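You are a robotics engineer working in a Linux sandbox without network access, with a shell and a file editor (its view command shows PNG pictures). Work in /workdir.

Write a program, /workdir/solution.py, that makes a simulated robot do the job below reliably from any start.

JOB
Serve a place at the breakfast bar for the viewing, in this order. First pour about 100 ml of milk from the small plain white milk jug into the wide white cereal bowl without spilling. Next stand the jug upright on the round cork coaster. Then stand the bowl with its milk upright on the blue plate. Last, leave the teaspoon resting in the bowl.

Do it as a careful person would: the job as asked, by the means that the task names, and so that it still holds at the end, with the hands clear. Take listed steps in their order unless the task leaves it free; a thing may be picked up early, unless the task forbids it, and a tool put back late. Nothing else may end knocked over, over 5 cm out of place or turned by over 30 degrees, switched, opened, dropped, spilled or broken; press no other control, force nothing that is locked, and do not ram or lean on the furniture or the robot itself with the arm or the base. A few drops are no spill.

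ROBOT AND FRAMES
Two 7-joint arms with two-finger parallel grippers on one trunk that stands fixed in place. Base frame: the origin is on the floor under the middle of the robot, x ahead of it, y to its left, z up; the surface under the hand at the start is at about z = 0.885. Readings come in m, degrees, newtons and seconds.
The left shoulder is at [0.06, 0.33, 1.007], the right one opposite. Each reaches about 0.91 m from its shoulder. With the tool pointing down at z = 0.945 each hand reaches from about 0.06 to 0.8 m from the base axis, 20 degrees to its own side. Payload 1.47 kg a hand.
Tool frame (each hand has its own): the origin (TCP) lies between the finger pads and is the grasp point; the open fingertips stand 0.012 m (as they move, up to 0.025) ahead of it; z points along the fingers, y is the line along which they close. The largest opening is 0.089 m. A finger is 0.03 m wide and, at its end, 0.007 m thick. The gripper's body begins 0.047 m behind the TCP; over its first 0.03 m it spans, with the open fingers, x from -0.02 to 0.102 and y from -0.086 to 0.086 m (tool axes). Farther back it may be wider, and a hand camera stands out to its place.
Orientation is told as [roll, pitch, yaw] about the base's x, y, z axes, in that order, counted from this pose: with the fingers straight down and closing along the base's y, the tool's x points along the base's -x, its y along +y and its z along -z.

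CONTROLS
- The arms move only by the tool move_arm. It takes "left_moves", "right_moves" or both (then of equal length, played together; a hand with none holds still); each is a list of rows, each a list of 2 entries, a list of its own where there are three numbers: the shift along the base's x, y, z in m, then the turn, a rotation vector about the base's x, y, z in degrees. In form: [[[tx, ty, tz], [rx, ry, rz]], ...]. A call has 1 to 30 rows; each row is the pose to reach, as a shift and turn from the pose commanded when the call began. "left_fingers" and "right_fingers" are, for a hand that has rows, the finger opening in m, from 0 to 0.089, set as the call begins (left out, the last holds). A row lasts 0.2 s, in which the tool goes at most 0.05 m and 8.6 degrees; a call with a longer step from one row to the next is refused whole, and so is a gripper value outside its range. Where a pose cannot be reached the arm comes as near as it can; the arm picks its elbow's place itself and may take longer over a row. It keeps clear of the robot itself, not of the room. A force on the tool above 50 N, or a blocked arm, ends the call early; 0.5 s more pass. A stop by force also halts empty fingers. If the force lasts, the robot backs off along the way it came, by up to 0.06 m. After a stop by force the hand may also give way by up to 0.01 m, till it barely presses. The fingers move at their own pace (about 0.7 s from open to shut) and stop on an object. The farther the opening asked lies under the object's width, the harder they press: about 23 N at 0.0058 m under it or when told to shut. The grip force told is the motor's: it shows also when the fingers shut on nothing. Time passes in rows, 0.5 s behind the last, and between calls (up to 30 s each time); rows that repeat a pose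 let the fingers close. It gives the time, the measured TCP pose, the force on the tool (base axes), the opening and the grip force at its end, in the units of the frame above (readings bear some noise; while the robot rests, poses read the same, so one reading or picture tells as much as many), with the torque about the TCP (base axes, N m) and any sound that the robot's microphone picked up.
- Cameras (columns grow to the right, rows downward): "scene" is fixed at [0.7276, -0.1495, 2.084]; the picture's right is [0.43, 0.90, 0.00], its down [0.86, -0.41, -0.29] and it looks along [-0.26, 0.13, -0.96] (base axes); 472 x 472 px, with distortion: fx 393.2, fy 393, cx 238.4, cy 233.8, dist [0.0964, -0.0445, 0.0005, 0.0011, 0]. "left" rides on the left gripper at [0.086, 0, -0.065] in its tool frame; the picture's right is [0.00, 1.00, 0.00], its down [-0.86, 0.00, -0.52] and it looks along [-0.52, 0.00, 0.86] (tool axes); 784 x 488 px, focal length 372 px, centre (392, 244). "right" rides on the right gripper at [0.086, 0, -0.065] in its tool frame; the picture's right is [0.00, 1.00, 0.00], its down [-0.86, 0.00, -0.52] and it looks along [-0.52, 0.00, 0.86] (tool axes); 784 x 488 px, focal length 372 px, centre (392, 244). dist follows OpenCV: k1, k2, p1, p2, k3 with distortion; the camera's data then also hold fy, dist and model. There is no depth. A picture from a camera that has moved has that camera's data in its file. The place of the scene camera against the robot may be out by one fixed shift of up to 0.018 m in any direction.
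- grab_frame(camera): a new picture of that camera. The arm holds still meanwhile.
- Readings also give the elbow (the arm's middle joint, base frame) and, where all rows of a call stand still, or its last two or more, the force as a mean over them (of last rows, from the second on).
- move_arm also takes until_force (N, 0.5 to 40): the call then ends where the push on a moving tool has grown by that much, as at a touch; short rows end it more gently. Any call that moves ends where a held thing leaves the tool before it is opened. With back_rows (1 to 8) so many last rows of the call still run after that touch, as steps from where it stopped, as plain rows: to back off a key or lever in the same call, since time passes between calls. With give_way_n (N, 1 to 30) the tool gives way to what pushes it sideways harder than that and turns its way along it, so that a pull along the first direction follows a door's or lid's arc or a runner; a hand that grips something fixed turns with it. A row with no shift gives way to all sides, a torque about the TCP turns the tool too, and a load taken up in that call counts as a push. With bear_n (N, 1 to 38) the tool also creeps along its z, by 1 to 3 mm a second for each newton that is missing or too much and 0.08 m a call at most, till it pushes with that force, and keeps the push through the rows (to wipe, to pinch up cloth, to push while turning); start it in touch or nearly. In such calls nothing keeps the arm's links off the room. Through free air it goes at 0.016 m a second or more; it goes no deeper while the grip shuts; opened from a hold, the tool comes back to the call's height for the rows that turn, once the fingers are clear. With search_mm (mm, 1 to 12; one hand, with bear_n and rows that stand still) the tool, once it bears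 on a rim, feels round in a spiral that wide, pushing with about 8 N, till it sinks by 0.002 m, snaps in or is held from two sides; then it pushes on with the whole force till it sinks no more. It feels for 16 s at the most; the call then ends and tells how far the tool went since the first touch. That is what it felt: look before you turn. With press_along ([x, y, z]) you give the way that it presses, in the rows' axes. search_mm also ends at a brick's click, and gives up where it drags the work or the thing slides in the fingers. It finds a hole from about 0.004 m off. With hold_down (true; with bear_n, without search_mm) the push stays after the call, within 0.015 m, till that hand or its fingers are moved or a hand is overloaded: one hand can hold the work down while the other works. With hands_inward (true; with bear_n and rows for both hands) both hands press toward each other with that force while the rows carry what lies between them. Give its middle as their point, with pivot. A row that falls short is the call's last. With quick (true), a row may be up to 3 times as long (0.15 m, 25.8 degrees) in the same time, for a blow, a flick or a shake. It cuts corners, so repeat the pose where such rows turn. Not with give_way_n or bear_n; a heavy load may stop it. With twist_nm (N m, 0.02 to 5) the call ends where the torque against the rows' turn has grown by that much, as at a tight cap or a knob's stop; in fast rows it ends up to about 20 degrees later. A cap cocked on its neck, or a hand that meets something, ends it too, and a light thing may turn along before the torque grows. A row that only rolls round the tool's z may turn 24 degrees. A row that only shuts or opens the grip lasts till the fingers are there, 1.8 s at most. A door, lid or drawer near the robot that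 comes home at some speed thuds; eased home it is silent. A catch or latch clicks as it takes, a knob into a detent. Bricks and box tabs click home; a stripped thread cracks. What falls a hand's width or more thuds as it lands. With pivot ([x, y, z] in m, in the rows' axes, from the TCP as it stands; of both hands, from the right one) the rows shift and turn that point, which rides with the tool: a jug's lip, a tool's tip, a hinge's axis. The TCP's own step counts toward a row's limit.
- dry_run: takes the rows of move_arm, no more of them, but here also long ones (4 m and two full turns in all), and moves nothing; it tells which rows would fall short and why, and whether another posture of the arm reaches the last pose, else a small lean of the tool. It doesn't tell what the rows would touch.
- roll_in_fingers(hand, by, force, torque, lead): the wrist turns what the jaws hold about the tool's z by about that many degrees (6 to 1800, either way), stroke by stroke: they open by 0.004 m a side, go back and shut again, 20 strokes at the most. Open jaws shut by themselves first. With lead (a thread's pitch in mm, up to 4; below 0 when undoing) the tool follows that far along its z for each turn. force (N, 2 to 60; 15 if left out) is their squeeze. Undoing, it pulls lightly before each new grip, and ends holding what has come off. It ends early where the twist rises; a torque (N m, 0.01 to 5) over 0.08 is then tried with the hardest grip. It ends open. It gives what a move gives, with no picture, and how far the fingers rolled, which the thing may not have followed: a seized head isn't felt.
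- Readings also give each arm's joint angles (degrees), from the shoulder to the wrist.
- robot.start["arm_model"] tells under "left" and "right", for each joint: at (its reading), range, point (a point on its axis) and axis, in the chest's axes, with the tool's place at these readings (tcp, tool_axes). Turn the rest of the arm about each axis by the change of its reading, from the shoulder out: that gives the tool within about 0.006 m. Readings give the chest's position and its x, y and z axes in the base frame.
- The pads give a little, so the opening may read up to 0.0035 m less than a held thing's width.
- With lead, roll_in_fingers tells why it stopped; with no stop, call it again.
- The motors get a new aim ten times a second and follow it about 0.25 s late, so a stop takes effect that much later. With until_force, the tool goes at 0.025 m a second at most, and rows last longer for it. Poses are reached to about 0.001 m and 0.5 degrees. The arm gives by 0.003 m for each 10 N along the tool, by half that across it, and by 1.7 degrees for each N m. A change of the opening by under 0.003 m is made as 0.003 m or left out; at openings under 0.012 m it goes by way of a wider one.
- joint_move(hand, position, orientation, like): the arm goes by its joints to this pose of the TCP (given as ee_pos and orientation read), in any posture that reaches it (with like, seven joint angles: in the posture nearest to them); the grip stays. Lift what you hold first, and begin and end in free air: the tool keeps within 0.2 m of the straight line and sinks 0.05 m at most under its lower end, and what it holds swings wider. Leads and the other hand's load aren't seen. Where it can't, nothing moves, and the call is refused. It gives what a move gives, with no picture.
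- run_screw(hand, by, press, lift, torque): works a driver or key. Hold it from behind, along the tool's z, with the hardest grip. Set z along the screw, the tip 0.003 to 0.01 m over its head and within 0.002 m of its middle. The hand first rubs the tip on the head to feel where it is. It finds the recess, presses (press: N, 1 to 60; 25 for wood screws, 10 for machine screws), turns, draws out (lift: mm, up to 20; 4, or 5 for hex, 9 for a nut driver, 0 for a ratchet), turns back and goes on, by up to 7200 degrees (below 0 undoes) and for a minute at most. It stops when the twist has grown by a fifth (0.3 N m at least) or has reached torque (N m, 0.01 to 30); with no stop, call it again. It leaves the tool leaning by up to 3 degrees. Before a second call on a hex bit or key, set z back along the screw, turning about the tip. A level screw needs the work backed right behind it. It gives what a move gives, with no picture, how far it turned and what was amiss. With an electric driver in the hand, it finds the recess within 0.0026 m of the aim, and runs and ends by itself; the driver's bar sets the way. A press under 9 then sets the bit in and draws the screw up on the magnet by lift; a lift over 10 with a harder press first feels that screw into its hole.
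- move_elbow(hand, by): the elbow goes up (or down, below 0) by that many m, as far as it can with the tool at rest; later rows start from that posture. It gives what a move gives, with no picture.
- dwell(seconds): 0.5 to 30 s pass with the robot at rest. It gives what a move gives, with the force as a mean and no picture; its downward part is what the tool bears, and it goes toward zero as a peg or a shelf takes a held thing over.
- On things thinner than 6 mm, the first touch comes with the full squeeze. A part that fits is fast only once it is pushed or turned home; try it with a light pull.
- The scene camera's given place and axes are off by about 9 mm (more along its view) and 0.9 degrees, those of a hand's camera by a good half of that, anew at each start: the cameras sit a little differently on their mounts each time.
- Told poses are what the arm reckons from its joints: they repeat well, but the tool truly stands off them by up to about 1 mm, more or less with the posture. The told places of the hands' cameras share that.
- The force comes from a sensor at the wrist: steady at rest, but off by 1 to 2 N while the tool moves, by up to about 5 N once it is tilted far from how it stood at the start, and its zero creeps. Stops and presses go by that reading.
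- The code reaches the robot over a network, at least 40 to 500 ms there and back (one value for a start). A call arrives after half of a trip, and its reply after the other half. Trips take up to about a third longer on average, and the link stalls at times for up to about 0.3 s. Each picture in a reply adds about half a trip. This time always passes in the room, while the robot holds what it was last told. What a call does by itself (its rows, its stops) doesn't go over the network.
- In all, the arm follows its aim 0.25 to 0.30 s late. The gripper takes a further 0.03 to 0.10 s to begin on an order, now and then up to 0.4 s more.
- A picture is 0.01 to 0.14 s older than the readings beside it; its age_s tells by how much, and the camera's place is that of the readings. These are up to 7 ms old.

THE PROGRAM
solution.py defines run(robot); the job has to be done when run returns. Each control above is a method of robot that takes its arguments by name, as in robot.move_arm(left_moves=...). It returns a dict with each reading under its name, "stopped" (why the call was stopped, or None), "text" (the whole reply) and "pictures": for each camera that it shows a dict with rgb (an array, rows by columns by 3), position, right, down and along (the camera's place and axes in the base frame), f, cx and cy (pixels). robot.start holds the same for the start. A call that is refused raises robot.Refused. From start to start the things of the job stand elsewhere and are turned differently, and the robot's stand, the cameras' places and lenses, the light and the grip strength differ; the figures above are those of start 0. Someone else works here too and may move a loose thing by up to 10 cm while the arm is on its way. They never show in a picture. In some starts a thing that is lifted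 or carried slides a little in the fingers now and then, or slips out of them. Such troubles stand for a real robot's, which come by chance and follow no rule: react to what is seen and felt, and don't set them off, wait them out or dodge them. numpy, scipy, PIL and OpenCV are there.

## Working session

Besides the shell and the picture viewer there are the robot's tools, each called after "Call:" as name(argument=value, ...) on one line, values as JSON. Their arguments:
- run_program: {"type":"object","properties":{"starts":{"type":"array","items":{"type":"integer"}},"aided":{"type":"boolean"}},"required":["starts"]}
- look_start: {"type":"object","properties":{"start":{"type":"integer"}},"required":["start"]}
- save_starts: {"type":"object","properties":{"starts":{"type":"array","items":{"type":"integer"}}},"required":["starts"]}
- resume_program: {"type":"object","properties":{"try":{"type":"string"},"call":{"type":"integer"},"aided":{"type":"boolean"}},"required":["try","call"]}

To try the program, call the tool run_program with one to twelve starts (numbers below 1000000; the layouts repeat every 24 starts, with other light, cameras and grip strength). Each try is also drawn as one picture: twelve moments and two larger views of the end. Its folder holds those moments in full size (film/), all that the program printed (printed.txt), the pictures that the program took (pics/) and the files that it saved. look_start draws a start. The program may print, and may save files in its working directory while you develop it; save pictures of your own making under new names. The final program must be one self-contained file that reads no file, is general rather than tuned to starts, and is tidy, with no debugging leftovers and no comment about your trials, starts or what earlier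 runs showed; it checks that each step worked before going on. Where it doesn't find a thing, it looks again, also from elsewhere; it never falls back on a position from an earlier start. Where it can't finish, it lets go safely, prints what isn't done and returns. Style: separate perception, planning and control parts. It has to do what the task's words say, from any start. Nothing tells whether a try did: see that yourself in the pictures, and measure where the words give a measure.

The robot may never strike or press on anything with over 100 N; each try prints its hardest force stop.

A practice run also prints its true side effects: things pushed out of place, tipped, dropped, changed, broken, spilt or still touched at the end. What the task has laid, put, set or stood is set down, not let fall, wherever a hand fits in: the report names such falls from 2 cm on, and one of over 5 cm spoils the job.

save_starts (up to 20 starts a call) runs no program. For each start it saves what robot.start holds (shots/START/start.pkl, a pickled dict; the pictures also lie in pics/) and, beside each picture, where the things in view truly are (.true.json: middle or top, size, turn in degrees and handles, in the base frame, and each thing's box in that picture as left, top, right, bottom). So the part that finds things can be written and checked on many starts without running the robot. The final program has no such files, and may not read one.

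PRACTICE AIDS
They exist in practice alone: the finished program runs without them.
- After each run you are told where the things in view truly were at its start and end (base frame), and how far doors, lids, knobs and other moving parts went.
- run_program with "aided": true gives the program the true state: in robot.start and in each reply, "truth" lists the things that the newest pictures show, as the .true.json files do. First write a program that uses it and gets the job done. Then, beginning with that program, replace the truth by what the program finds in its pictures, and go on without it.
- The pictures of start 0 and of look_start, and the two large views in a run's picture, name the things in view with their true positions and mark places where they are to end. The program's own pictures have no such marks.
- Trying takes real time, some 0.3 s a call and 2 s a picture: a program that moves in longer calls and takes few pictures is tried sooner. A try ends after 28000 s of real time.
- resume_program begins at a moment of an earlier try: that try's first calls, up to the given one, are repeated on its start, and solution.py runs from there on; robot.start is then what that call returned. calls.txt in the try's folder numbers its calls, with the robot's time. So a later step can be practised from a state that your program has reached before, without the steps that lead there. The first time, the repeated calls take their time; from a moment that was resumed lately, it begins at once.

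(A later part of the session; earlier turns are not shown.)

```bash
cd /workdir/dev && cat p1_view.py && cat p2_find.py
```

```text
# =============================================================================
# Perception
# =============================================================================

Sighting = namedtuple("Sighting", "pose score")
SEARCH = 0.14  # how far from its last place a thing is looked for
FAINT = 0.006  # slope, a pixel, of an edge that only just shows


class View:
    """A picture together with the place of the camera that took it."""

    def __init__(self, picture, correction=np.eye(4)):
        told = pose_of(picture["position"],
                       np.c_[picture["right"], picture["down"], picture["along"]])
        self.camera = told @ correction
        self.focal = np.array([picture["f"], picture.get("fy", picture["f"])])
        self.centre = np.array([picture["cx"], picture["cy"]]) - 0.5
        self.distortion = picture.get("dist")
        rgb = cv2.GaussianBlur(picture["rgb"].astype(np.float32), (0, 0), 0.8)
        grey = rgb.mean(axis=2)
        white = np.median(rgb[grey >= np.percentile(grey, 60)], axis=0)
        logs = np.log(rgb / white.astype(np.float32) + 0.05)
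        self.light = logs.mean(axis=2)  # log of the brightness: near 0 on the bar
        self.warmth = logs[..., 0] - logs[..., 2]  # red against blue: near 0 on white
        self.clear = np.ones(grey.shape, np.uint8)  # 0 where something hides the bar

    def pixels(self, points):
        local = (points - self.camera[:3, 3]) @ self.camera[:3, :3]
        flat = np.clip(local[..., :2] / np.maximum(local[..., 2:], 1e-3), -3, 3)
        if self.distortion is not None:
            k1, k2, p1, p2, k3 = self.distortion
            x, y = flat[..., 0], flat[..., 1]
            r = np.minimum(x * x + y * y, 1.5)
            gain = 1 + k1 * r + k2 * r ** 2 + k3 * r ** 3
            flat = np.stack([x * gain + 2 * p1 * x * y + p2 * (r + 2 * x * x),
                             y * gain + p1 * (r + 2 * y * y) + 2 * p2 * x * y], -1)
        return flat * self.focal + self.centre

    def hull(self, points):
        return cv2.convexHull(np.round(self.pixels(points)).astype(np.int32))

    def hide(self, points, margin=6):
        """Leave out of every search what the hull of these points covers."""
        cv2.fillConvexPoly(self.clear, self.hull(points), 0)
        cv2.polylines(self.clear, [self.hull(points)], True, 0, 2 * margin)

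    def within(self, points):
        """This view with only what the hull of these points covers."""
        view = copy.copy(self)
        view.clear = self.clear & cv2.fillConvexPoly(np.zeros_like(self.clear), self.hull(points), 1)
        return view

    def sample(self, image, pixels):
        pixels = pixels.astype(np.float32)
        return cv2.remap(image, pixels[..., 0], pixels[..., 1], cv2.INTER_LINEAR,
                         borderMode=cv2.BORDER_REPLICATE)

    def shows(self, pixels):
        pixels = pixels.astype(np.float32)
        return cv2.remap(self.clear, pixels[..., 0], pixels[..., 1], cv2.INTER_NEAREST) > 0

    def grain(self, points):
        """Length that one pixel covers at each point."""
        return np.maximum((points - self.camera[:3, 3]) @ self.camera[:3, 2], 0.05) / self.focal[0]

    def coarsened(self, point, grain=0.0007):
        """This view with pixels that cover no less than a given length at a point."""
        scale = self.grain(point) / grain
        if scale > 0.9:
            return self
        view = copy.copy(self)
        view.light, view.warmth = (
            cv2.resize(cv2.GaussianBlur(image, (0, 0), 0.7 / scale), None, fx=scale, fy=scale)
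            for image in (self.light, self.warmth))
        view.clear = cv2.resize(self.clear, None, fx=scale, fy=scale, interpolation=cv2.INTER_NEAREST)
        view.focal, view.centre = self.focal * scale, (self.centre + 0.5) * scale - 0.5
        return view


class Plan:
    """A view redrawn from above on a level plane: rows run along y, columns along x."""

    def __init__(self, view, centre, half, height, cell):
        steps = np.arange(-round(half / cell), round(half / cell) + 1) * cell
        xy = np.stack(np.meshgrid(steps + centre[0], steps + centre[1]), -1)
        points = np.dstack([xy, np.full(xy.shape[:2], height)])
        pixels = view.pixels(points)
        seen = view.shows(pixels)
        x, y, width, depth = cv2.boundingRect(seen.astype(np.uint8))
        part = np.s_[y:y + max(depth, 1), x:x + max(width, 1)]
        self.view, self.cell, self.xy, self.pixels = view, cell, xy[part], pixels[part]
        self.seen = seen[part].astype(np.float32)
        self.blur = 0.5 * cell / np.median(view.grain(points[part]))
        self.light, self.warmth = self.drawn(view.light), self.drawn(view.warmth)

    def drawn(self, image):
        image = cv2.GaussianBlur(image, (0, 0), self.blur) if self.blur > 0.7 else image
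        return self.view.sample(image, self.pixels)

    def offsets(self, reach):
        steps = np.arange(-round(reach / self.cell), round(reach / self.cell) + 1) * self.cell
        return np.meshgrid(steps, steps)

    def mean_under(self, image, kernel, least=0.35):
        """Mean of the image under a kernel at each place; NaN where too little is seen."""
        kernel = kernel.astype(np.float32) / kernel.sum()
        share = correlate(self.seen, kernel)
        total = correlate(image * self.seen, kernel)
        return np.where(share > least, total / np.maximum(share, 1e-3), np.nan)

    def band(self, inner, outer):
        radius = np.hypot(*self.offsets(outer))
        return (radius >= inner) & (radius <= outer)

    def roundness(self, image, radius, sign=0):
        """How well edges, faint or strong, lie along a circle about each place.

        With a sign, only edges count where the image rises (1) or falls (-1) outward.
        """
        gx, gy = slopes(image - cv2.GaussianBlur(image, (0, 0), 3))
        size = np.sqrt(gx * gx + gy * gy + 0.01 ** 2)
        gx, gy = gx * self.seen / size, gy * self.seen / size
        x, y = self.offsets(radius + 3 * self.cell)
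        kernel = np.exp(-0.5 * ((np.hypot(x, y) - radius) / (0.8 * self.cell)) ** 2)
        kernel /= kernel.sum()
        angle = np.arctan2(y, x)
        if sign:
            gx, gy = sign * gx, sign * gy
        else:
            gx, gy, angle = gx * gx - gy * gy, 2 * gx * gy, 2 * angle
        total = correlate(gx, kernel * np.cos(angle)) + correlate(gy, kernel * np.sin(angle))
        return total / np.maximum(correlate(self.seen, kernel), 0.6)

    def peaks(self, score, count, spacing):
        """Places of the highest scores, as (row, column)."""
        score = np.nan_to_num(score, nan=-np.inf)
        found = []
        while len(found) < count and score.max() > -np.inf:
            index = np.unravel_index(score.argmax(), score.shape)
            found.append(index)
            score = np.where(np.linalg.norm(self.xy - self.xy[index], axis=2) < spacing,
                             -np.inf, score)
        return found


def slopes(image):
    return [cv2.Sobel(image, cv2.CV_32F, *order) / 8 for order in ((1, 0), (0, 1))]


def correlate(image, kernel):
    return cv2.filter2D(image.astype(np.float32), -1, kernel.astype(np.float32),
                        borderType=cv2.BORDER_CONSTANT)


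def projected(view, shape, pose):
    """Pixels of an outline at one pose or at many, and the directions along and across it."""
    points = moved(pose, shape.points)
    at = view.pixels(points)
    along = view.pixels(moved(pose, shape.points + 1e-4 * shape.tangents)) - at
    along /= np.linalg.norm(along, axis=-1, keepdims=True) + 1e-12
    across = np.stack([-along[..., 1], along[..., 0]], -1)
    broader = np.abs(((view.pixels(moved(pose, shape.points + shape.breadths)) - at) * across).sum(axis=-1))
    aside = shape.sides / view.grain(points) + np.sign(shape.sides) * broader
    return at + across * aside[..., None], along, across


def edge_profiles(view, image, shape, pose, offsets):
    """At offsets in pixels across each point of an outline: the image's slope, how surely
    that is an edge that runs along the outline, and whether the view shows the place."""
    at, along, across = (part[..., None, :] for part in projected(view, shape, pose))
    probes = at + offsets[:, None] * across
    rows = (-1, len(shape.points) * len(offsets), 2)
    patch = np.array([[view.sample(image, (probes + a * along + b * across).reshape(rows))
                       for b in (-0.75, 0.75)] for a in (-1.5, 0.0, 1.5)]).reshape((3, 2) + probes.shape[:-1])
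    slope, slant = (patch[:, 1] - patch[:, 0]).mean(axis=0) / 1.5, (patch[2] - patch[0]).mean(axis=0) / 3
    slope = np.where(shape.signs[:, None] == 0, np.abs(slope), slope * shape.signs[:, None])
    sure = (np.maximum(slope, 0) ** 2 - 2 * slant ** 2) / (slope ** 2 + 2 * slant ** 2 + FAINT ** 2)
    return slope, sure, view.shows(probes.reshape(rows)).reshape(slope.shape)


def edge_score(view, image, shape, poses, slack=(0.0,), least=0.6):
    """Share of an outline that lies on edges; less where under the least share of it shows."""
    _, sure, seen = edge_profiles(view, image, shape, poses, np.array(slack))
    seen = seen.all(axis=-1)
    return (sure.max(axis=-1) * seen).sum(axis=-1) / np.maximum(seen.sum(axis=-1), least * len(shape.points))


def nudged(pose, step):
    return pose @ pose_of(step[:3], Rotation.from_rotvec(step[3:], degrees=True).as_matrix())


def fit_outline(view, image, shape, pose, play, spans, least=0.6):
    """Pull an outline onto the edges of an image.

    play tells how far the pose may be off, along and about its own axes; spans
    are the distances in pixels over which each round looks for edges.
    """
    play = np.asarray(play, float)
    state = np.zeros(6)  # in units of play
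    for span in spans:
        offsets = np.linspace(-span, span, 4 * int(np.ceil(span)) + 1)
        now = nudged(pose, state * play)
        slope, sure, seen = edge_profiles(view, image, shape, now, offsets)
        sure = np.maximum(sure, 0) * seen
        best = (slope * sure * np.exp(-0.5 * (offsets / span) ** 2))[:, 1:-1].argmax(axis=1) + 1
        rows = np.arange(len(best))
        low, top, high = (slope[rows, best + i] for i in (-1, 0, 1))
        bend = np.minimum(low - 2 * top + high, -1e-6)
        miss = offsets[best] + np.clip((low - high) / (2 * bend), -1, 1) * (offsets[1] - offsets[0])
        at, _, across = projected(view, shape, now)
        trials = np.array([nudged(pose, (state + 1e-3 * unit) * play) for unit in np.eye(6)])
        rates = ((projected(view, shape, trials)[0] - at) * across).sum(axis=2).T / 1e-3
        step = np.zeros(6)
        for scale in (span, span / 2, span / 3, span / 3):
            weight = sure[rows, best] / (1 + ((miss - rates @ step) / scale) ** 2) ** 2
            step = np.linalg.solve(rates.T * weight @ rates + np.eye(6), rates.T * weight @ miss - state)
        state += step
    pose = nudged(pose, state * play)
    return Sighting(pose, edge_score(view, image, shape, pose, (-0.6, 0.6), least))


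def calibrate_camera(view, tool):
    """How the hand's camera truly sits, from where its open fingers show."""
    shape = carried(inv(view.camera) @ tool, FINGER_OUTLINE)
    side, depth = np.linspace(-0.011, 0.011, 23), np.linspace(-0.02, 0.02, 17)
    poses = view.camera @ np.array([shift(*step) for step in box(side, side, depth)])
    soft = cv2.GaussianBlur(view.light, (0, 0), 2.5) * 0.1
    start = poses[edge_score(view, soft, shape, poses).argmax()]
    fit = fit_outline(view, view.light, shape, start, [0.004] * 3 + [0.3] * 3, (8, 5, 3, 2, 2))
    return Sighting(inv(fit.pose) @ view.camera, fit.score)


def best_of(sightings):
    return max(sightings, key=lambda sighting: sighting.score, default=Sighting(None, 0.0))


def find_disc(view, last, half, shape, tinted):
    """Likely places of a round thing on the bar that differs in colour from what lies about it."""
    radius, height, sign = np.hypot(*shape.points[0, :2]), BAR + shape.points[0, 2], shape.signs[0]
    plan = Plan(view, last[:2, 3], half + radius, height, 0.003)
    inside = plan.mean_under(tinted(plan.warmth), plan.band(0.8 * radius, radius - 0.003), 0.15)
    outside = plan.mean_under(tinted(plan.warmth), plan.band(radius + 0.006, radius + 0.02), 0.15)
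    tint = np.maximum(inside - outside, 0)
    found = []
    for index in plan.peaks(plan.roundness(plan.warmth, radius, sign) * tint, 2, radius):
        pose = standing(plan.xy[index], BAR)
        near = view.coarsened(pose[:3, 3], 0.001)
        fit = fit_outline(near, near.warmth, shape, pose, [0.005, 0.005, 0, 0, 0, 0], (5, 3), 0.4)
        found.append(Sighting(fit.pose, fit.score * np.sqrt(tint[index])))
    return found


def find_coaster(view, last, half):
    return best_of(find_disc(view, last, half, COASTER_OUTLINE, lambda warmth: warmth > 0.3))


def find_plate(view, last, half):
    return best_of(find_disc(view, last, half, PLATE_OUTLINE, lambda warmth: warmth < -0.12))


def fit_white(view, shape, poses, play, gain=1.0):
    """The best of some poses of a white thing, pulled onto its edges."""
    near = view.coarsened(moved(poses[0], shape.points).mean(axis=0))
    pose = poses[edge_score(near, gain * near.light, shape, poses, least=1).argmax()]
    fit = fit_outline(near, gain * near.light, shape, pose, play, (3, 2, 1.5), 0.75)
    inside = near.pixels(moved(fit.pose, shape.points[shape.signs > 0] * (0.85, 0.85, 1)))[None]
    white = ((near.sample(near.light, inside) > -1.0) & (np.abs(near.sample(near.warmth, inside) - 0.08) < 0.25))
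    return Sighting(fit.pose, fit.score * min(np.mean(white | ~near.shows(inside)) / 0.6, 1) ** 2)


def rim_places(view, last, half, radius, height, count):
    """Places about which a light rim lies round a darker hollow; and the last place."""
    plan = Plan(view, last[:2, 3], half + radius, last[2, 3] + height, 0.0015)
    white = (plan.light > -1.0) & (np.abs(plan.warmth - 0.08) < 0.25)
    score = plan.roundness(plan.light, radius, 1) * plan.mean_under(white, plan.band(0.7 * radius, radius), 0.2) ** 2
    return [last[:2, 3]] + [plan.xy[index] for index in plan.peaks(score, count, 0.005)]


def find_bowl(view, last, half):
    steps = np.linspace(-0.003, 0.003, 7)
    trials = np.array([shift(*step) for step in box(steps, steps, [0])])
    return best_of([fit_white(view, BOWL_OUTLINE, standing(place, last[2, 3]) @ trials, [0.003, 0.003, 0.0005, 0, 0, 0])
                    for place in rim_places(view, last, half, BOWL_RIM - 1.5 * BOWL_WALL, BOWL_HEIGHT, 3)])


def find_jug(view, last, half):
    steps = np.linspace(-0.002, 0.002, 5)
    trials = np.array([standing(xy, 0, heading) for xy in box(steps, steps, [0]) for heading in range(0, 360, 8)])
    return best_of([fit_white(view, JUG_OUTLINE, standing(place, last[2, 3], heading_of(last)) @ trials, [0.003, 0.003, 0.0005, 0, 0, 5], 0.5)
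                    for place in rim_places(view, last, half, JUG_RIM - JUG_WALL, JUG_HEIGHT, 5)])


def spoon_matches(plan, headings):
    """For each heading and place, how nearly sharp edges on the smooth bar have the spoon's shape."""
    sharp = plan.drawn(np.clip(np.hypot(*slopes(plan.view.light)) / 0.04 - 0.7, 0, 1))
    rough = np.maximum(sharp, np.clip(-plan.light / 0.3 - 1.2, 0, 1))
    sharp = cv2.dilate(sharp, np.ones((3, 3), np.uint8))
    x, y = plan.offsets(0.09)
    scores = []
    for heading in np.radians(headings):
        along, across = np.cos(heading) * x + np.sin(heading) * y, np.cos(heading) * y - np.sin(heading) * x
        head = (np.hypot((along - 0.046) / 0.023, across / 0.0145) - 1) * 0.0145
        stem = np.hypot(np.maximum(np.abs(along + 0.022) - 0.044, 0), across) - 0.003
        beside = np.minimum(head, stem)
        parts = [plan.mean_under(sharp, part, 0.3)
                 for part in (stem < 0, (head < 0.002) & (across > 0.009), (head < 0.002) & (across < -0.009))]
        around = (beside > 0.007) * (beside < 0.018) * (1 + 8 * (np.abs(across) < 0.005))
        scores.append(np.min(parts, axis=0) - 1.5 * plan.mean_under(rough, around, 0.3))
    return np.nan_to_num(np.array(scores), nan=-2)


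def fit_spoon(view, rough):
    trials = np.array([standing(xy, 0, heading) for heading in range(-6, 7, 2)
                       for xy in box(np.linspace(-0.009, 0.009, 7), np.linspace(-0.0045, 0.0045, 7), [0])])
    near = view.coarsened(rough[:3, 3], 0.001)
    dim = 0.3 * near.light
    pose = rough @ trials[edge_score(near, dim, SPOON_OUTLINE, rough @ trials, least=1).argmax()]
    return fit_outline(near, dim, SPOON_OUTLINE, pose, [0.003, 0.003, 0, 0, 0, 3], (2.5, 1.5), 0.8)


def find_spoon(view, last, half):
    plan = Plan(view.coarsened(last[:3, 3], 0.001), last[:2, 3], half + 0.09, BAR + SPOON_HEIGHT, 0.003)
    headings = np.arange(0, 360, 8)
    matches = spoon_matches(plan, headings)
    best = matches.max(axis=0)
    roughs = [standing(plan.xy[index], BAR, headings[matches[(..., *index)].argmax()])
              for index in plan.peaks(best, 3, 0.05)]
    found = []
    for rough in [standing(last[:2, 3], BAR, heading_of(last))] + roughs:
        fit = fit_spoon(view, rough)
        near = np.linalg.norm(plan.xy - fit.pose[:2, 3], axis=2) < 0.008
        alike = np.abs(wrapped(headings - heading_of(fit.pose))) < 8
        found.append(Sighting(fit.pose, fit.score * matches[alike][:, near].max(initial=0)))
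    return best_of(found)


# How a thing is found, and the least scores to trust: anywhere, and near its last place.
Finder = namedtuple("Finder", "find anywhere nearby")
FINDERS = {"jug": Finder(find_jug, 0.66, 0.6), "bowl": Finder(find_bowl, 0.58, 0.36),
           "coaster": Finder(find_coaster, 0.75, 0.45), "plate": Finder(find_plate, 0.7, 0.4),
           "spoon": Finder(find_spoon, 0.53, 0.43)}


def find_near(view, name, last):
    """The pose of a thing near its last one, or None."""
    sighting = FINDERS[name].find(view, last, SEARCH)
    return sighting.pose if sighting.score > FINDERS[name].nearby else None


def find_close_up(view, shape, pose):
    """A thing's pose, in a view so close that only a part of it shows; None if it has shifted."""
    near = view.coarsened(moved(pose, shape.points).mean(axis=0), 0.001)
    fit = fit_outline(near, 0.4 * near.light, shape, pose, [0.003, 0.003, 0, 0, 0, 3], (4, 2.5, 1.5), 0.25)
    return fit.pose if fit.score > 0.42 else None


def find_held_jug(view, last, tool):
    """The pose of the jug in the fingers, where it may have swung, sagged or slid; or None."""
    near = view.coarsened(moved(last, JUG_OUTLINE.points).mean(axis=0), 0.001)
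    dim, pinch = 0.4 * near.light, pose_of(tool[:3, 3], last[:3, :3])
    swings = np.array([tool @ turn("y", angle) @ inv(tool) for angle in range(-24, 25, 4)])
    sags = np.array([pinch @ shift(0, y, z) @ turn("y", angle) @ inv(pinch)
                     for angle, y, z in box(range(-15, 19, 3), (-0.004, 0, 0.004), (0, -0.004, -0.008))])
    poses = (swings[:, None] @ sags @ last).reshape(-1, 4, 4)
    scores = edge_score(near, dim, JUG_OUTLINE, poses, (-1, 1), 0.45)
    starts = [last, *poses[np.argsort(-scores)[:4]]]
    best = best_of(fit_outline(near, dim, carried(inv(pinch) @ last, JUG_OUTLINE), start @ inv(last) @ pinch,
                               [0.002, 0.003, 0.003, 4, 4, 3], (3, 2, 1.5), 0.45) for start in starts)
    return best.pose @ inv(pinch) @ last if best.score > 0.55 else None


def find_all(views, names):
    """The best pose that any of the views gives for each of some things, where it can be trusted."""
    found = {}
    for name in names:
        best = best_of(FINDERS[name].find(view, standing(WORKPLACE, BAR), WORKPLACE_HALF) for view in views)
        if best.score > FINDERS[name].anywhere:
            found[name] = best.pose
    return found


def milk_edge(view, bowl):
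    """The level in the bowl at which a creamy disc ends, and how clearly that shows."""
    levels = np.arange(0.0115, 0.046, 0.00025)
    discs = np.array([shift(z=level) @ np.diag([radius, radius, 1, 1])
                      for level, radius in zip(levels, np.interp(levels, BOWL_LEVELS, BOWL_RADII))])
    cream = cv2.GaussianBlur(view.warmth + 0.3 * view.light, (0, 0), 1.0) * 0.5
    circle, steps = outline(ring(1, 0, 90), sign=-1), np.linspace(-0.003, 0.003, 9)
    inside = view.within(moved(bowl, ring(BOWL_RIM - 3 * BOWL_WALL, BOWL_HEIGHT, 60)))
    scores = np.max([edge_score(inside, cream, circle, bowl @ shift(*step) @ discs, least=0.4)
                     for step in box(steps, steps, [0])], axis=0)
    return levels[scores.argmax()], scores.max()


def milk_in(view, bowl):
    """Millilitres in the bowl, or None if no milk shows."""
    level, score = milk_edge(view, bowl)
    return np.interp(level, BOWL_LEVELS, BOWL_HOLDS) if score > 0.4 else None


def streak_in(view, bowl):
    """The contrast of a thin thing, dark or bright, that crosses the bowl's inside toward its rim."""
    near = view.coarsened(bowl[:3, 3] + (0, 0, BOWL_HEIGHT), 0.0005)
    pixels = near.pixels(np.array([moved(bowl, ring(radius, BOWL_HEIGHT, 600))
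                                   for radius in np.linspace(0.04, 0.066, 14)]))
    light, seen = near.sample(near.light, pixels), near.shows(pixels)
    before, after = (light - np.roll(light, step, axis=1) for step in (12, -12))
    streak = np.maximum(np.minimum(before, after), -np.maximum(before, after)) * seen
    lines = [[np.roll(row, round(slant * index)) for index, row in enumerate(streak)]
             for slant in np.linspace(-2.5, 2.5, 41)]
    return np.median(lines, axis=1).max()


def disc(radius, cell):
    size = 2 * round(radius / cell) + 1
    return cv2.getStructuringElement(cv2.MORPH_ELLIPSE, (size, size))


def bar_masks(views, xy, cell):
    """At places on the bar: whether only edges show there, and whether the plain bar does."""
    points = np.dstack([xy, np.full(xy.shape[:2], BAR)])
    edged, empty, plain = np.zeros((3, *xy.shape[:2]), bool)
    for view in views:
        pixels = view.pixels(points)
        slope = np.hypot(*slopes(cv2.GaussianBlur(view.light, (0, 0), 1.2)))
        slope = view.sample(cv2.dilate(slope, np.ones((5, 5), np.uint8)), pixels)
        smooth = view.shows(pixels) & (slope < 0.03)
        _, labels, sizes, _ = cv2.connectedComponentsWithStats(smooth.astype(np.uint8), connectivity=4)
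        wide = smooth & (sizes[labels, cv2.CC_STAT_AREA] * cell ** 2 > 0.04)
        edged |= view.shows(pixels) & (slope > 0.05)
        empty |= wide
        plain |= wide & (view.sample(view.light, pixels) > -0.3)
    return edged & ~empty & (xy[..., 0] > ROBOT_FRONT), plain


def map_bar(views, poses):
    """Where other things stand, as posts (x, y, radius, top), and places where the bar is bare."""
    cell = 0.005
    steps = np.arange(-WORKPLACE_HALF, WORKPLACE_HALF, cell)
    xy = np.stack(np.meshgrid(steps, steps), -1) + WORKPLACE
    edged, plain = bar_masks(views, xy, cell)
    for name, pose in poses.items():
        for x, radius, _ in POSTS[name]:
            edged &= np.linalg.norm(xy - (pose @ shift(x))[:2, 3], axis=2) > radius + 0.015
    solid = edged.astype(np.uint8)
    for operation, radius in ((cv2.MORPH_CLOSE, 0.03), (cv2.MORPH_OPEN, 0.03), (cv2.MORPH_CLOSE, 0.1)):
        solid = cv2.morphologyEx(solid, operation, disc(radius, cell))
    for contour in cv2.findContours(solid, cv2.RETR_EXTERNAL, cv2.CHAIN_APPROX_SIMPLE)[0]:
        cv2.fillConvexPoly(solid, cv2.convexHull(contour), 1)
    inward = cell * cv2.distanceTransform(solid, cv2.DIST_L2, 3)
    tops = BAR + np.minimum(0.06 + 1.5 * inward, CLUTTER_HEIGHT)
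    clutter = np.dstack([xy, np.full(solid.shape, 0.028), tops])[::8, ::8][solid[::8, ::8] > 0]
    bare = cv2.erode((plain & (solid == 0)).astype(np.uint8), disc(LOAD_RADIUS, cell))
    return clutter, xy[::4, ::4][bare[::4, ::4] > 0]
```

```bash
cd /workdir/dev && cat w_dev.py && cat build.sh && cat t_plan.py && cat t_needs.py
```

```text
# ---- development wrapper ----
import pickle as _pk, time as _time
np.set_printoptions(precision=4, suppress=True, linewidth=170)
_NAMES = {"jug": "milk jug", "bowl": "cereal bowl", "coaster": "coaster", "plate": "side plate", "spoon": "teaspoon"}
_S = {"truth": {}, "n": 0, "log": [], "clock": 0, "calls": 0}
_run = run
import builtins as _b
_DETAIL = []
def print(*a, **k):
    line = " ".join(str(x) for x in a); _DETAIL.append(line)
    if line.startswith(("Setback", "Not done", "Done", "clock")): _b.print(line[:200])


class _Proxy:
    def __init__(s, r):
        s._r = r; s.start = r.start; s.Refused = r.Refused
    def __getattr__(s, k):
        f = getattr(s._r, k)
        def g(**a):
            _S["calls"] += 1
            try:
                r = f(**a)
            except s.Refused as e:
                print("   REFUSED", k, str(e)[:300]); raise
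            _S["clock"] = r.get("clock", _S["clock"])
            if k == "grab_frame":
                _S["n"] += 1
                _S["truth"] = {t["name"]: t for t in r.get("truth", []) if "size" in t}
            if k == "dry_run" and "fall short" in r["text"]:
                print("   DRY", r["text"][:400])
            if r.get("stopped") and "as much as was asked" not in r["stopped"]:
                print("   STOPPED", r["stopped"][:300])
            for l in r["text"].split("\n"):
                if "sound" in l or "heard" in l: print("   ", _S["clock"], l[:200])
            return r
        return g


def _true_pose(name, t):
    if name == "jug":
        return standing(t["centre"], t["foot_top_z"][0], t["yaw"] + 180) @ shift(0.0175)
    return standing(t["centre"], BAR if name in ("plate", "coaster") else t["foot_top_z"][0], t["yaw"] if name == "spoon" else 0)


_vinit = View.__init__
def _v(self, picture, correction=np.eye(4)):
    _vinit(self, picture, correction); self.n = _S["n"]; self.truth = _S["truth"]; self.corr = correction
View.__init__ = _v


def _rec(kind, view, *args, out=None):
    _S["log"].append(dict(kind=kind, n=view.n, corr=view.corr, clear=cv2.imencode(".png", view.clear)[1], args=args, truth=view.truth, out=out))


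def _fmt(p):
    return f"({p[0,3]:.4f},{p[1,3]:.4f},{p[2,3]:.3f}) h{heading_of(p):.0f}"


def _wrap_finder(name, F):
    def g(view, last, half):
        t = view.truth.get(_NAMES[name]); T = _true_pose(name, t) if t else None
        if USE_TRUTH:
            r = Sighting(T, 1.0) if t and np.abs(T[:2, 3] - last[:2, 3]).max() < half else Sighting(None, 0.0)
        else:
            r = F.find(view, last, half)
        _rec(name, view, np.array(last), half, out=tuple(r))
        ok = r.score > (F.nearby if half < 0.5 else F.anywhere)
        if half < 0.5 or ok:
            print(f"   [{_S['calls']}] pic{view.n} {name}:", "" if ok else "MISS", f"{_fmt(r.pose)} s{r.score:.2f} d{apart(r.pose,last)*1000:.0f}" if r.pose is not None else None,
                  f"err {((r.pose-T)[:3,3]*1000).round(1)} {wrapped(heading_of(r.pose)-heading_of(T)):.0f}" if r.pose is not None and t and not USE_TRUTH else "")
            if half < 0.5 and (not ok or apart(r.pose, last) > 0.02): _NOTES.append(f"{name}@{view.n}:" + (f"moved{apart(r.pose,last)*1000:.0f}" if ok else f"miss{r.score:.2f}"))
        return r
    return F._replace(find=g)


_NOTES = []
for _k in FINDERS:
    FINDERS[_k] = _wrap_finder(_k, FINDERS[_k])

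def _scored(f0, *a):
    global fit_outline
    g0 = fit_outline; box_ = []
    def f(*a): box_.append(g0(*a)); return box_[-1]
    fit_outline = f
    r = f0(*a); fit_outline = g0
    return r, max(b.score for b in box_)
_sa = find_close_up
def find_close_up(view, shape, pose):
    name = {id(JUG_OUTLINE): "jug", id(BOWL_OUTLINE): "bowl", id(SPOON_OUTLINE): "spoon"}[id(shape)]
    r, sc = _scored(_sa, view, shape, pose); t = view.truth.get(_NAMES[name]); T = _true_pose(name, t) if t else None
    _rec("close", view, name, pose, out=(r, sc))
    print(f"   [{_S['calls']}] pic{view.n} close {name} {sc:.2f}", f"d{apart(r,pose)*1000:.1f}" if r is not None else "MISS",
          f"true-exp {((inv(pose)@T)[:3,3]*1000).round(1)} {wrapped(heading_of(T)-heading_of(pose)):.0f} tilt {t['tilt']}" if t else "")
    if sc < 0.5: _NOTES.append(f"close-{name}@{view.n}:{sc:.2f}")
    if USE_TRUTH and t: return T if apart(T, pose) < 0.006 else None
    return r
_fh = find_held_jug
def find_held_jug(view, last, tool):
    r, sc = _scored(_fh, view, last, tool); t = view.truth.get("milk jug")
    _rec("held", view, last, tool, out=(r, sc))
    d = Rotation.from_matrix((inv(last) @ r)[:3, :3]).as_rotvec(degrees=True) if r is not None else None
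    print(f"   [{_S['calls']}] pic{view.n} in hand s{sc:.2f}", "MISS" if r is None else f"turn {d.round(0)} tilt {tilt_of(r):.0f}", f"true {t['tilt']}" if t else "")
    if r is None or np.linalg.norm(d) > 9: _NOTES.append(f"held@{view.n}:" + (f"miss{sc:.2f}" if r is None else f"turn{np.linalg.norm(d):.0f}"))
    return None if USE_TRUTH else r
_edge = milk_edge
def milk_edge(view, bowl):
    _S["edge"] = _edge(view, bowl); return _S["edge"]
_milk = milk_in
def milk_in(view, bowl):
    v = _milk(view, bowl); _rec("milk", view, bowl, out=v); print(f"   pic{view.n} MILK {v}", np.array(_S["edge"])); _NOTES.append(f"ml{v or 0:.0f}/{_S['edge'][1]:.2f}"); return v
_feel = Load.feel
def _fl(self):
    g = _S.get("gap"); _feel(self); _S["gap"] = (self.kind.name, self.arm.gap)
    if g and g[0] == self.kind.name and abs(g[1] - self.arm.gap) > 0.0005:
        print(f"   [{_S['calls']}] GAP {g} -> {self.arm.gap}"); _NOTES.append(f"g{g[0][0]}{self.arm.gap*1000:.1f}")
Load.feel = _fl
_look = Server.look
def _lk(self, arm):
    v = _look(self, arm)
    t = self.load and v.truth.get(_NAMES[self.load.kind.name])
    if t: print(f"   pic{v.n} held {self.load.kind.name} tilt {t['tilt']}/{tilt_of(self.load.pose):.0f} off {((_true_pose(self.load.kind.name, t) - self.load.pose)[:3,3]*1000).round(0)} gap {arm.gap}")
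    _rec("look", v, dict(self.layout.poses), self.load and self.load.pose, arm.pose)
    return v
Server.look = _lk
_sp = streak_in
def streak_in(view, bowl):
    r = _sp(view, bowl); _rec("inbowl", view, bowl, out=r); print(f"   pic{view.n} spoon in bowl", r); _NOTES.append(f"streak{r:.2f}"); return r
_pdt = Server.pour_out
def _pd(self, goal, amount):
    p0, r0 = self.poured, self.rest; r = _pdt(self, goal, amount)
    print(f"   [{_S['calls']}] TIP {amount:.0f} rest {r0:.0f}->{self.rest:.0f} weighed {self.poured-p0:.0f}"); _NOTES.append(f"r{self.rest:.0f}w{self.poured-p0:.0f}" if r else "slid"); return r
Server.pour_out = _pd
_map = map_bar
def map_bar(views, poses):
    r = _map(views, poses); _S["log"].append(dict(kind="map", ns=[v.n for v in views], poses=dict(poses))); print("   map", len(r[0]), len(r[1])); return r

_handling = Planner.handling
def _h(self, aim, here, held=None):
    p = _handling(self, aim, here, held)
    _S["log"].append(dict(kind="plan", thing=self.kind.name, poses=dict(self.layout.poses), clutter=self.layout.clutter, bare=self.layout.bare, here=here, held=held and [tuple(h._replace(style=tuple(h.style))) for h in held], call=_S["calls"]))
    if p.hold:
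        z = p.hold.grip[:3, 2]
        print(f"[{_S['calls']}] t={_S['clock']:.0f} PLAN {self.kind.name} {p.hold.hand} pitch {-np.degrees(np.arcsin(z[2])):.0f} skew {bearing(z):.0f} cost {p.cost:.1f}",
              "stop " + _fmt(p.stopover) if p.stopover is not None else "goal " + _fmt(p.goal[0]))
        if self.kind is JUG: _NOTES.append(f"[{'h' if held else p.hold.hand[0].upper()}{p.cost:.0f}{'stop' if p.stopover is not None else ''}]")
    return p
Planner.handling = _h
_pfb = place_for_bowl
def place_for_bowl(*a):
    r = _pfb(*a)
    if r is not None: print("BOWL to", _fmt(r)); _NOTES.append("[bowl]")
    return r

_fingers = Arm.fingers
def _f(self, opening):
    _S.pop("gap", None)
    if opening == 0: _S["w0"] = self.weight() if WEIGH else 0
    _fingers(self, opening)
    if opening == 0: print(f"   [{_S['calls']}] shut gap {self.gap:.4f} force {self.read('finger_force')} F {self.read('force')} z {self.pose[2,3]:.4f}")
Arm.fingers = _f
_sd = Server.set_down
def _s(self, goal, force=3.0):
    _S["end"] = goal @ self.load.grip()
    _sd(self, goal, force)
Server.set_down = _s
_lg = Server.let_go
def _l(self, pose):
    arm = self.load.arm; kind = self.load.kind
    if "end" in _S: print(f"   [{_S['calls']}] release {kind.name} dz {(arm.pose[2,3]-_S['end'][2,3])*1000:.1f} gap {arm.gap}")
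    _S.pop("end", None); _lg(self, pose)
Server.let_go = _l
_carry = Reach.low_way
def _c(self, name, layout, hold, start, series):
    w, c0 = _carry(self, name, layout, hold, start, series); P = (np.array(w) @ inv(hold.grip))[:, :3, 3]
    c, J = self.course(hold.joints, np.r_[w, series][None], layout.posts(name), layout.clutter)
    print(f"   [{_S['calls']}] way {np.linalg.norm(np.diff(P,axis=0),axis=1).sum():.2f}/{apart(start,series[0]):.2f} s{c[0]:.1f} foot mm", ((P[::3,2]-BAR)*1000).round().astype(int), np.degrees(J[0,len(w)-1]).round().astype(int))
    if c[0] > 8: _NOTES.append(f"way{c[0]:.0f}")
    return w, c0
Reach.low_way = _c


_follow = Arm.follow
def _fo(self, poses, until_force=None):
    a = self.read("joint angles"); p0 = self.pose
    try: return _follow(self, poses, until_force)
    finally: _S["log"].append(dict(kind="move", hand=self.hand, call=_S["calls"], a=a, b=self.read("joint angles"), p0=p0, poses=poses, p1=self.pose, force=self.read("force")))
Arm.follow = _fo
_fa = Arm.fail_at
def _fail(self, pose, reason):
    print(f"   [{_S['calls']}] FAIL", reason[:80]); _NOTES.append("FAIL"); _fa(self, pose, reason)
Arm.fail_at = _fail
_swing = Arm.swing
def _sw(self, goal, posture):
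    a = self.read("joint angles"); like = np.degrees(posture)
    try: return _swing(self, goal, posture)
    finally:
        _S["log"].append(dict(kind="swing", hand=self.hand, call=_S["calls"], a=a, b=self.read("joint angles"), like=like, p1=self.pose))
        d = np.abs(like - self.read("joint angles")).max()
        if d > 8: print(f"   [{_S['calls']}] SWING", like.round(), self.read("joint angles")); _NOTES.extend([f"swing{d:.0f}"] * int(d > 25))
Arm.swing = _sw


def _dump(self):
    if self.take(BOWL, aim_at_plate(self.layout)) is None: return False
    arm = self.load.arm
    arm.glide(shift(z=0.09) @ arm.pose); P = self.load.pose; g = self.load.seat; a = bearing(g[:3, 3])
    best = None
    for sign in (1, -1):
        poses = [P @ turn("z", a) @ shift(0, 0, 0.05) @ turn("x", sign * t) @ shift(0, 0, -0.05) @ turn("z", -a) @ g for t in np.linspace(0, 85, 31)[1:]]
        try:
            arm.check_reach(np.array(poses)); back = arm.pose
            arm.follow(np.array(poses)); self.robot.dwell(seconds=6); arm.follow(np.array(poses[::-1])); break
        except Setback as e: print("Setback", e)
    raise SystemExit
if DUMP: Server.stand_bowl = _dump


def run(robot):
    t0 = _time.process_time()
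    try:
        if SURVEY_ONLY: Server(_Proxy(robot)).survey()
        else: _run(_Proxy(robot))
    except SystemExit: pass
    finally:
        _pk.dump(_S["log"], open("log.pkl", "wb"))
        _b.print(" ".join(_NOTES)[:700])
        print(f"clock {_S['clock']} calls {_S['calls']} pics {_S['n']} cpu {_time.process_time()-t0:.0f}")
        open("detail.txt", "w").write("\n".join(_DETAIL) + "\n")
#!/bin/bash
# build.sh truth|survey|dev|weigh|final
cd /workdir/dev
cat p0_head.py p1_view.py p2_find.py p3_plan.py p4_plan.py p5_control.py p6_job.py > core.py
if [ "$1" = final ]; then cp core.py ../solution.py; else
 { cat core.py; echo; echo "USE_TRUTH = $([ $1 = truth -o $1 = survey ] && echo True || echo False)"; echo "SURVEY_ONLY = $([ $1 = survey ] && echo True || echo False)"; echo "WEIGH = $([ $1 = weigh ] && echo True || echo False)"; echo "DUMP = $([ $1 = dump ] && echo True || echo False)"; cat w_dev.py; } > ../solution.py; fi
python3 -c "import sys; sys.dont_write_bytecode=True; sys.path.insert(0,'/workdir'); import solution" && wc -l ../solution.py
from ds import *
from t_hand import truth
from multiprocessing import Pool
Kind=namedtuple('Kind','name grips')
K={'jug':Kind('jug',jug_grips()),'bowl':Kind('bowl',bowl_grips()),'spoon':Kind('spoon',spoon_grips())}
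SLID=os.environ.get('SLID'); JIT=int(os.environ.get('JIT',0))
def true_layout(s):
    T=truth(s); j=T['milk jug']
    P={'jug':standing(j['centre'],BAR,j['yaw']+180)@shift(.0175),'bowl':standing(T['cereal bowl']['centre'],BAR),'coaster':standing(T['coaster']['centre'],BAR),'plate':standing(T['side plate']['centre'],BAR),'spoon':standing(T['teaspoon']['centre'],BAR,T['teaspoon']['yaw'])}
    if JIT:
        rng=np.random.default_rng(JIT*100+s); n=['jug','jug','bowl','coaster','spoon'][rng.integers(5)]; a=rng.uniform(0,7); P[n]=shift(.08*np.cos(a),.08*np.sin(a))@P[n]@turn('z',rng.uniform(-30,30))
    F=standing(T['side plate']['centre'],0,T['side plate']['yaw']+90)
    cl=[(*moved(F,np.array([[.31+x,.34+y,0]]))[0,:2],.028,BAR+min(.14,.06+1.5*min(.12-abs(x),.18-abs(y)))) for x in np.linspace(-.11,.11,6) for y in np.linspace(-.17,.17,9)]
    return Layout(P,np.array(cl),box(np.arange(.2,1,.02),np.arange(-.6,.8,.02),[0])[:,:2])
def desc(p):
    if p.hold is None: return 'NONE'
    g=p.hold.grip; z=g[:3,2]
    return f"{p.hold.hand[0]}(p{-np.degrees(np.arcsin(z[2])):.0f},{bearing(z):.0f})c{p.cost:.1f}"+(f"stop({p.stopover[0,3]:.2f},{p.stopover[1,3]:.2f},{heading_of(p.stopover):.0f})" if p.stopover is not None else "")
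def variants(h): return [h._replace(grip=pitched(h.grip,p),cost=(turned_by(pitched(h.grip,p),h.grip)/6)**2) for p in LOW_PITCHES]
def chain_of(R,L,name,aimf,held=None,at=None,ways=None):
    o=''
    for _ in range(4):
        aim=aimf(L); here=at if held else L.poses[name]; held=held and variants(held); p=Planner(R,L,K[name]).handling(aim,here,held); o+=desc(p)
        if p.hold is None and held:
            so=L.stopovers(name,here); p=Planner(R,L,K[name]).direct(so,here,held)
            if p.hold: p=p._replace(stopover=p.goal[0]); o+='>'+desc(p)
        if p.hold is None: return o,None,None
        h=p.hold; r=R[h.hand]; a=at if held else shift(z=h.style.lift)@here
        b=shift(z=h.style.lift)@p.stopover if p.stopover is not None else p.goal[0] if aim.target is None else viewing(p.goal[0]@h.grip,aim.target)@inv(h.grip)
        rest=p.goal@h.grip if p.stopover is None else (p.stopover@h.grip)[None]
        w=np.array(r.low_way(name,L,h,a@h.grip,np.r_[(b@h.grip)[None],rest])[0]); F=(w@inv(h.grip))[:,:3,3]
        st,J=r.course(h.joints,np.r_[w,rest][None],L.posts(name),L.clutter)
        d=np.linalg.norm(np.diff(F,axis=0),axis=1); o+=f"[{d.sum():.2f} s{st[0]:.1f}] "; ways.append(F)
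        if p.stopover is None:
            if not aim.afterwards: L.poses[name]=p.goal[-1]
            h=h._replace(joints=J[0,len(w)-1],cost=0.0)
            if SLID and aim.afterwards:
                t=b@h.grip; pin=shift(*h.grip[:3,3]); z=h.grip[:3,2]
                g=pitched(pin@turn('y',-18)@turn('x',np.sign(z[1])*np.degrees(np.arcsin(-z[2])))@inv(pin)@h.grip,11); h=h._replace(grip=g); b=t@inv(g)
            return o,h,b
        L.poses[name]=p.stopover; held=None
    return o+'LOOP',None,None
def one(s):
    d=pickle.load(open(f'../shots/{s}/start.pkl','rb')); C={h:Chain(d,h) for h in('left','right')}
    R={'left':Reach(C['left'],C['right'].shoulder),'right':Reach(C['right'],C['left'].shoulder)}; L=true_layout(s); t0=time.time(); W=[]
    im=np.full((260,330,3),255,np.uint8); px=lambda p:(int(190-p[1]*250),int(280-p[0]*250))
    for x,y,r,t in L.all_posts(None): cv2.circle(im,px((x,y)),int(r*250),(120,120,120),1)
    cv2.putText(im,str(s),(2,14),0,.5,(0,0,0),1)
    pl=place_for_bowl(R,L,K['jug']); pre=''
    if pl is not None: pre=f'BOWL({pl[0,3]:.2f},{pl[1,3]:.2f}) '; L.poses['bowl']=pl; cv2.circle(im,px(pl[:2,3]),18,(255,0,0),1)
    a,h,at=chain_of(R,L,'jug',aim_to_pour,ways=W)
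    if SLID and h: a+='|P '+desc(Planner(R,L,K['jug']).direct(aim_to_pour(L)._replace(afterwards=None),at,variants(h)))
    b=chain_of(R,L,'jug',aim_at_coaster,h,at,W)[0]; c=chain_of(R,L,'bowl',aim_at_plate,ways=W)[0]; e=chain_of(R,L,'spoon',aim_into_bowl,ways=W)[0]
    for F in W:
        for p,q in zip(F,F[1:]): z=q[2]-BAR; cv2.line(im,px(p),px(q),(0,160,0) if z<.035 else (0,170,255) if z<.06 else (0,0,255),2)
    print(s,pre+a,'|CO',b,'|B',c,'|S',e,f'{time.time()-t0:.0f}s',flush=True); return im
if __name__=='__main__':
    with Pool(2) as p: sheet(p.map(one,[int(x) for x in sys.argv[2:]] or range(24),1),sys.argv[1],5,1.0)
from t_plan import *
def setup(s):
    d=pickle.load(open(f'../shots/{s}/start.pkl','rb')); C={h:Chain(d,h) for h in('left','right')}
    return {'left':Reach(C['left'],C['right'].shoulder),'right':Reach(C['right'],C['left'].shoulder)}, true_layout(s)
def needs(r,poses,joints,posts,clutter):
    tools, points, axes = r.chain.forward(joints)
    wrist, (low, high) = points[:, 4], r.chain.limits
    balls = np.concatenate([moved(poses, HAND_BALLS[:, :3]), points[:, 4:5] + FOREARM_BALLS[:, :2] @ axes[:, 4:6], points[:, 3:4] + ELBOW_BALLS[:, :1] @ axes[:, 3:4]], 1)
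    radii = np.r_[HAND_BALLS[:, -1], FOREARM_BALLS[:, -1], ELBOW_BALLS[:, -1]]
    return np.array([np.linalg.norm((tools - poses) * (0.2, 0.2, 0.2, 1), axis=(1, 2)),np.degrees(np.minimum(joints - low, high - joints)).min(axis=1),np.linalg.norm(wrist - r.chain.shoulder, axis=1),clearance(balls, radii, r.robot),clearance(balls, radii, [(0, 0, 2, BAR)]),clearance(balls, radii,posts),clearance(balls, radii,clutter)]).T
D=lambda j:np.degrees(j).round().astype(int)
def trace(r,J,poses,L,name='jug'):
    J=J[None]
    for p in poses:
        J=r.chain.reached(J,p[None]); n=needs(r,p[None],J,L.posts(name),L.clutter)[0]
        print(p[:3,3].round(2),f"tw{r.chain.coordinates(p[None])[0,3]:.0f}",D(J[0]),f"m{n[0]:.4f} l{n[1]:.0f} w{n[2]:.2f} r{n[3]:.2f} b{n[4]:.3f} p{n[5]:.3f} c{n[6]:.3f}")
```

```bash
cd /workdir && mkdir -p dev/old5 && cp dev/p*.py dev/w_dev.py dev/old5/ && grep -h "shut gap" runs/03*/detail.txt | awk '{print $4}' | sort | uniq -c | awk '{printf "%s:%s ", $2, $1}'; echo; ls runs | tail -14; grep -n -A14 "PLAN spoon" runs/*_start71/detail.txt | tail -60 | cut -c1-170
```

```text
0.0000:2 0.0028:1 0.0069:1 0.0072:1 0.0075:2 0.0080:2 0.0081:4 0.0082:2 0.0116:1 0.0120:2 0.0121:1 0.0123:3 0.0124:1 0.0127:4 0.0129:3 0.0157:2 0.0160:3 0.0164:1 0.0170:3 0.0171:1 0.0172:3 0.0177:1 0.0616:2 0.0619:1 0.0620:2 0.0621:1 
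030_start2
030_start22
030_start5
030_start6
030_start7
032_start22
033_start71
033_start73
033_start75
033_start76
033_start80
033_start81
033_start82
033_start83
102:[165] t=300 PLAN spoon left pitch 70 skew -136 cost 2.9 goal (0.6621,0.1250,1.017) h120
103-   [170] pic41 spoon:  (0.7699,0.4737,0.885) h148 s0.69 d20 err [-1.1  0.7  0. ] 0
104:[170] t=306 PLAN spoon left pitch 70 skew -136 cost 2.9 goal (0.6621,0.1250,1.017) h120
105-   [176] pic42 spoon:  (0.7700,0.4737,0.885) h148 s0.75 d0 err [-1.   0.7  0. ] 0
106-   [178] pic43 spoon:  (0.7702,0.4733,0.885) h148 s0.75 d0 err [-0.8  0.3  0. ] 0
107-   [182] pic44 close spoon 0.88 d0.3 true-exp [-0.9 -0.2  0. ] -0 tilt 0
108-   [184] pic45 close spoon 0.87 d0.7 true-exp [-0.9 -0.2  0. ] -0 tilt 0
109-   [186] shut gap 0.0000 force 22.5 F [-0.6, 0.6, 2.3] z 0.9217
110:[190] t=333 PLAN spoon left pitch 70 skew -136 cost 2.9 goal (0.6621,0.1250,1.017) h120
111-   [196] pic46 spoon:  (0.7765,0.4886,0.885) h158 s0.63 d17 err [-1.5  0.6  4. ] -3
112:[196] t=337 PLAN spoon left pitch 70 skew -136 cost 3.0 goal (0.6621,0.1250,1.017) h120
113-   [202] pic47 spoon:  (0.7760,0.4880,0.885) h158 s0.71 d1 err [-2. -0.  4.] -3
114-   [204] pic48 spoon:  (0.7760,0.4878,0.885) h159 s0.76 d0 err [-2.  -0.2  4. ] -2
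115-   [208] pic49 close spoon 0.79 d0.2 true-exp [-1.8 -1.  -4. ] 2 tilt 18
116-   [210] pic50 close spoon 0.82 d0.8 true-exp [-1.8 -1.  -4. ] 2 tilt 18
117-   [212] shut gap 0.0000 force 20.5 F [-0.1, 0.0, 1.8] z 0.9219
118:[216] t=365 PLAN spoon left pitch 70 skew -136 cost 3.0 goal (0.6621,0.1250,1.017) h120
119-   [222] pic51 spoon:  (0.7798,0.5018,0.885) h163 s0.62 d15 err [-1.2 -0.2  5. ] -2
120-   [224] pic52 spoon:  (0.7801,0.5019,0.885) h163 s0.64 d0 err [-0.9 -0.1  5. ] -2
121-   [228] pic53 close spoon 0.72 d0.4 true-exp [-0.9 -0.4 -5. ] 2 tilt 21
122-   [230] pic54 close spoon 0.77 d0.2 true-exp [-0.9 -0.4 -5. ] 2 tilt 21
123-   [232] shut gap 0.0028 force 24.5 F [-0.1, 1.0, 2.6] z 0.9225
124-   [233] way 0.45/0.40 s0.9 foot mm [ 15  15  15  15  15  36  64 102 102 102 108 132] [-23  25  55  87 -28  59 -22]
125-   STOPPED stopped in row 14 (left hand): the held thing left the tool; the commanded pose is now the measured one
126-Setback: stopped in row 14 (left hand): the held thing left the tool; the commanded pose is now the measured one
127-Setback: no way to handle the spoon
128-Setback: no way to handle the spoon
129-Setback: no way to handle the spoon
130-Setback: no way to handle the spoon
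131-Setback: no way to handle the spoon
132-Setback: no way to handle the spoon
```

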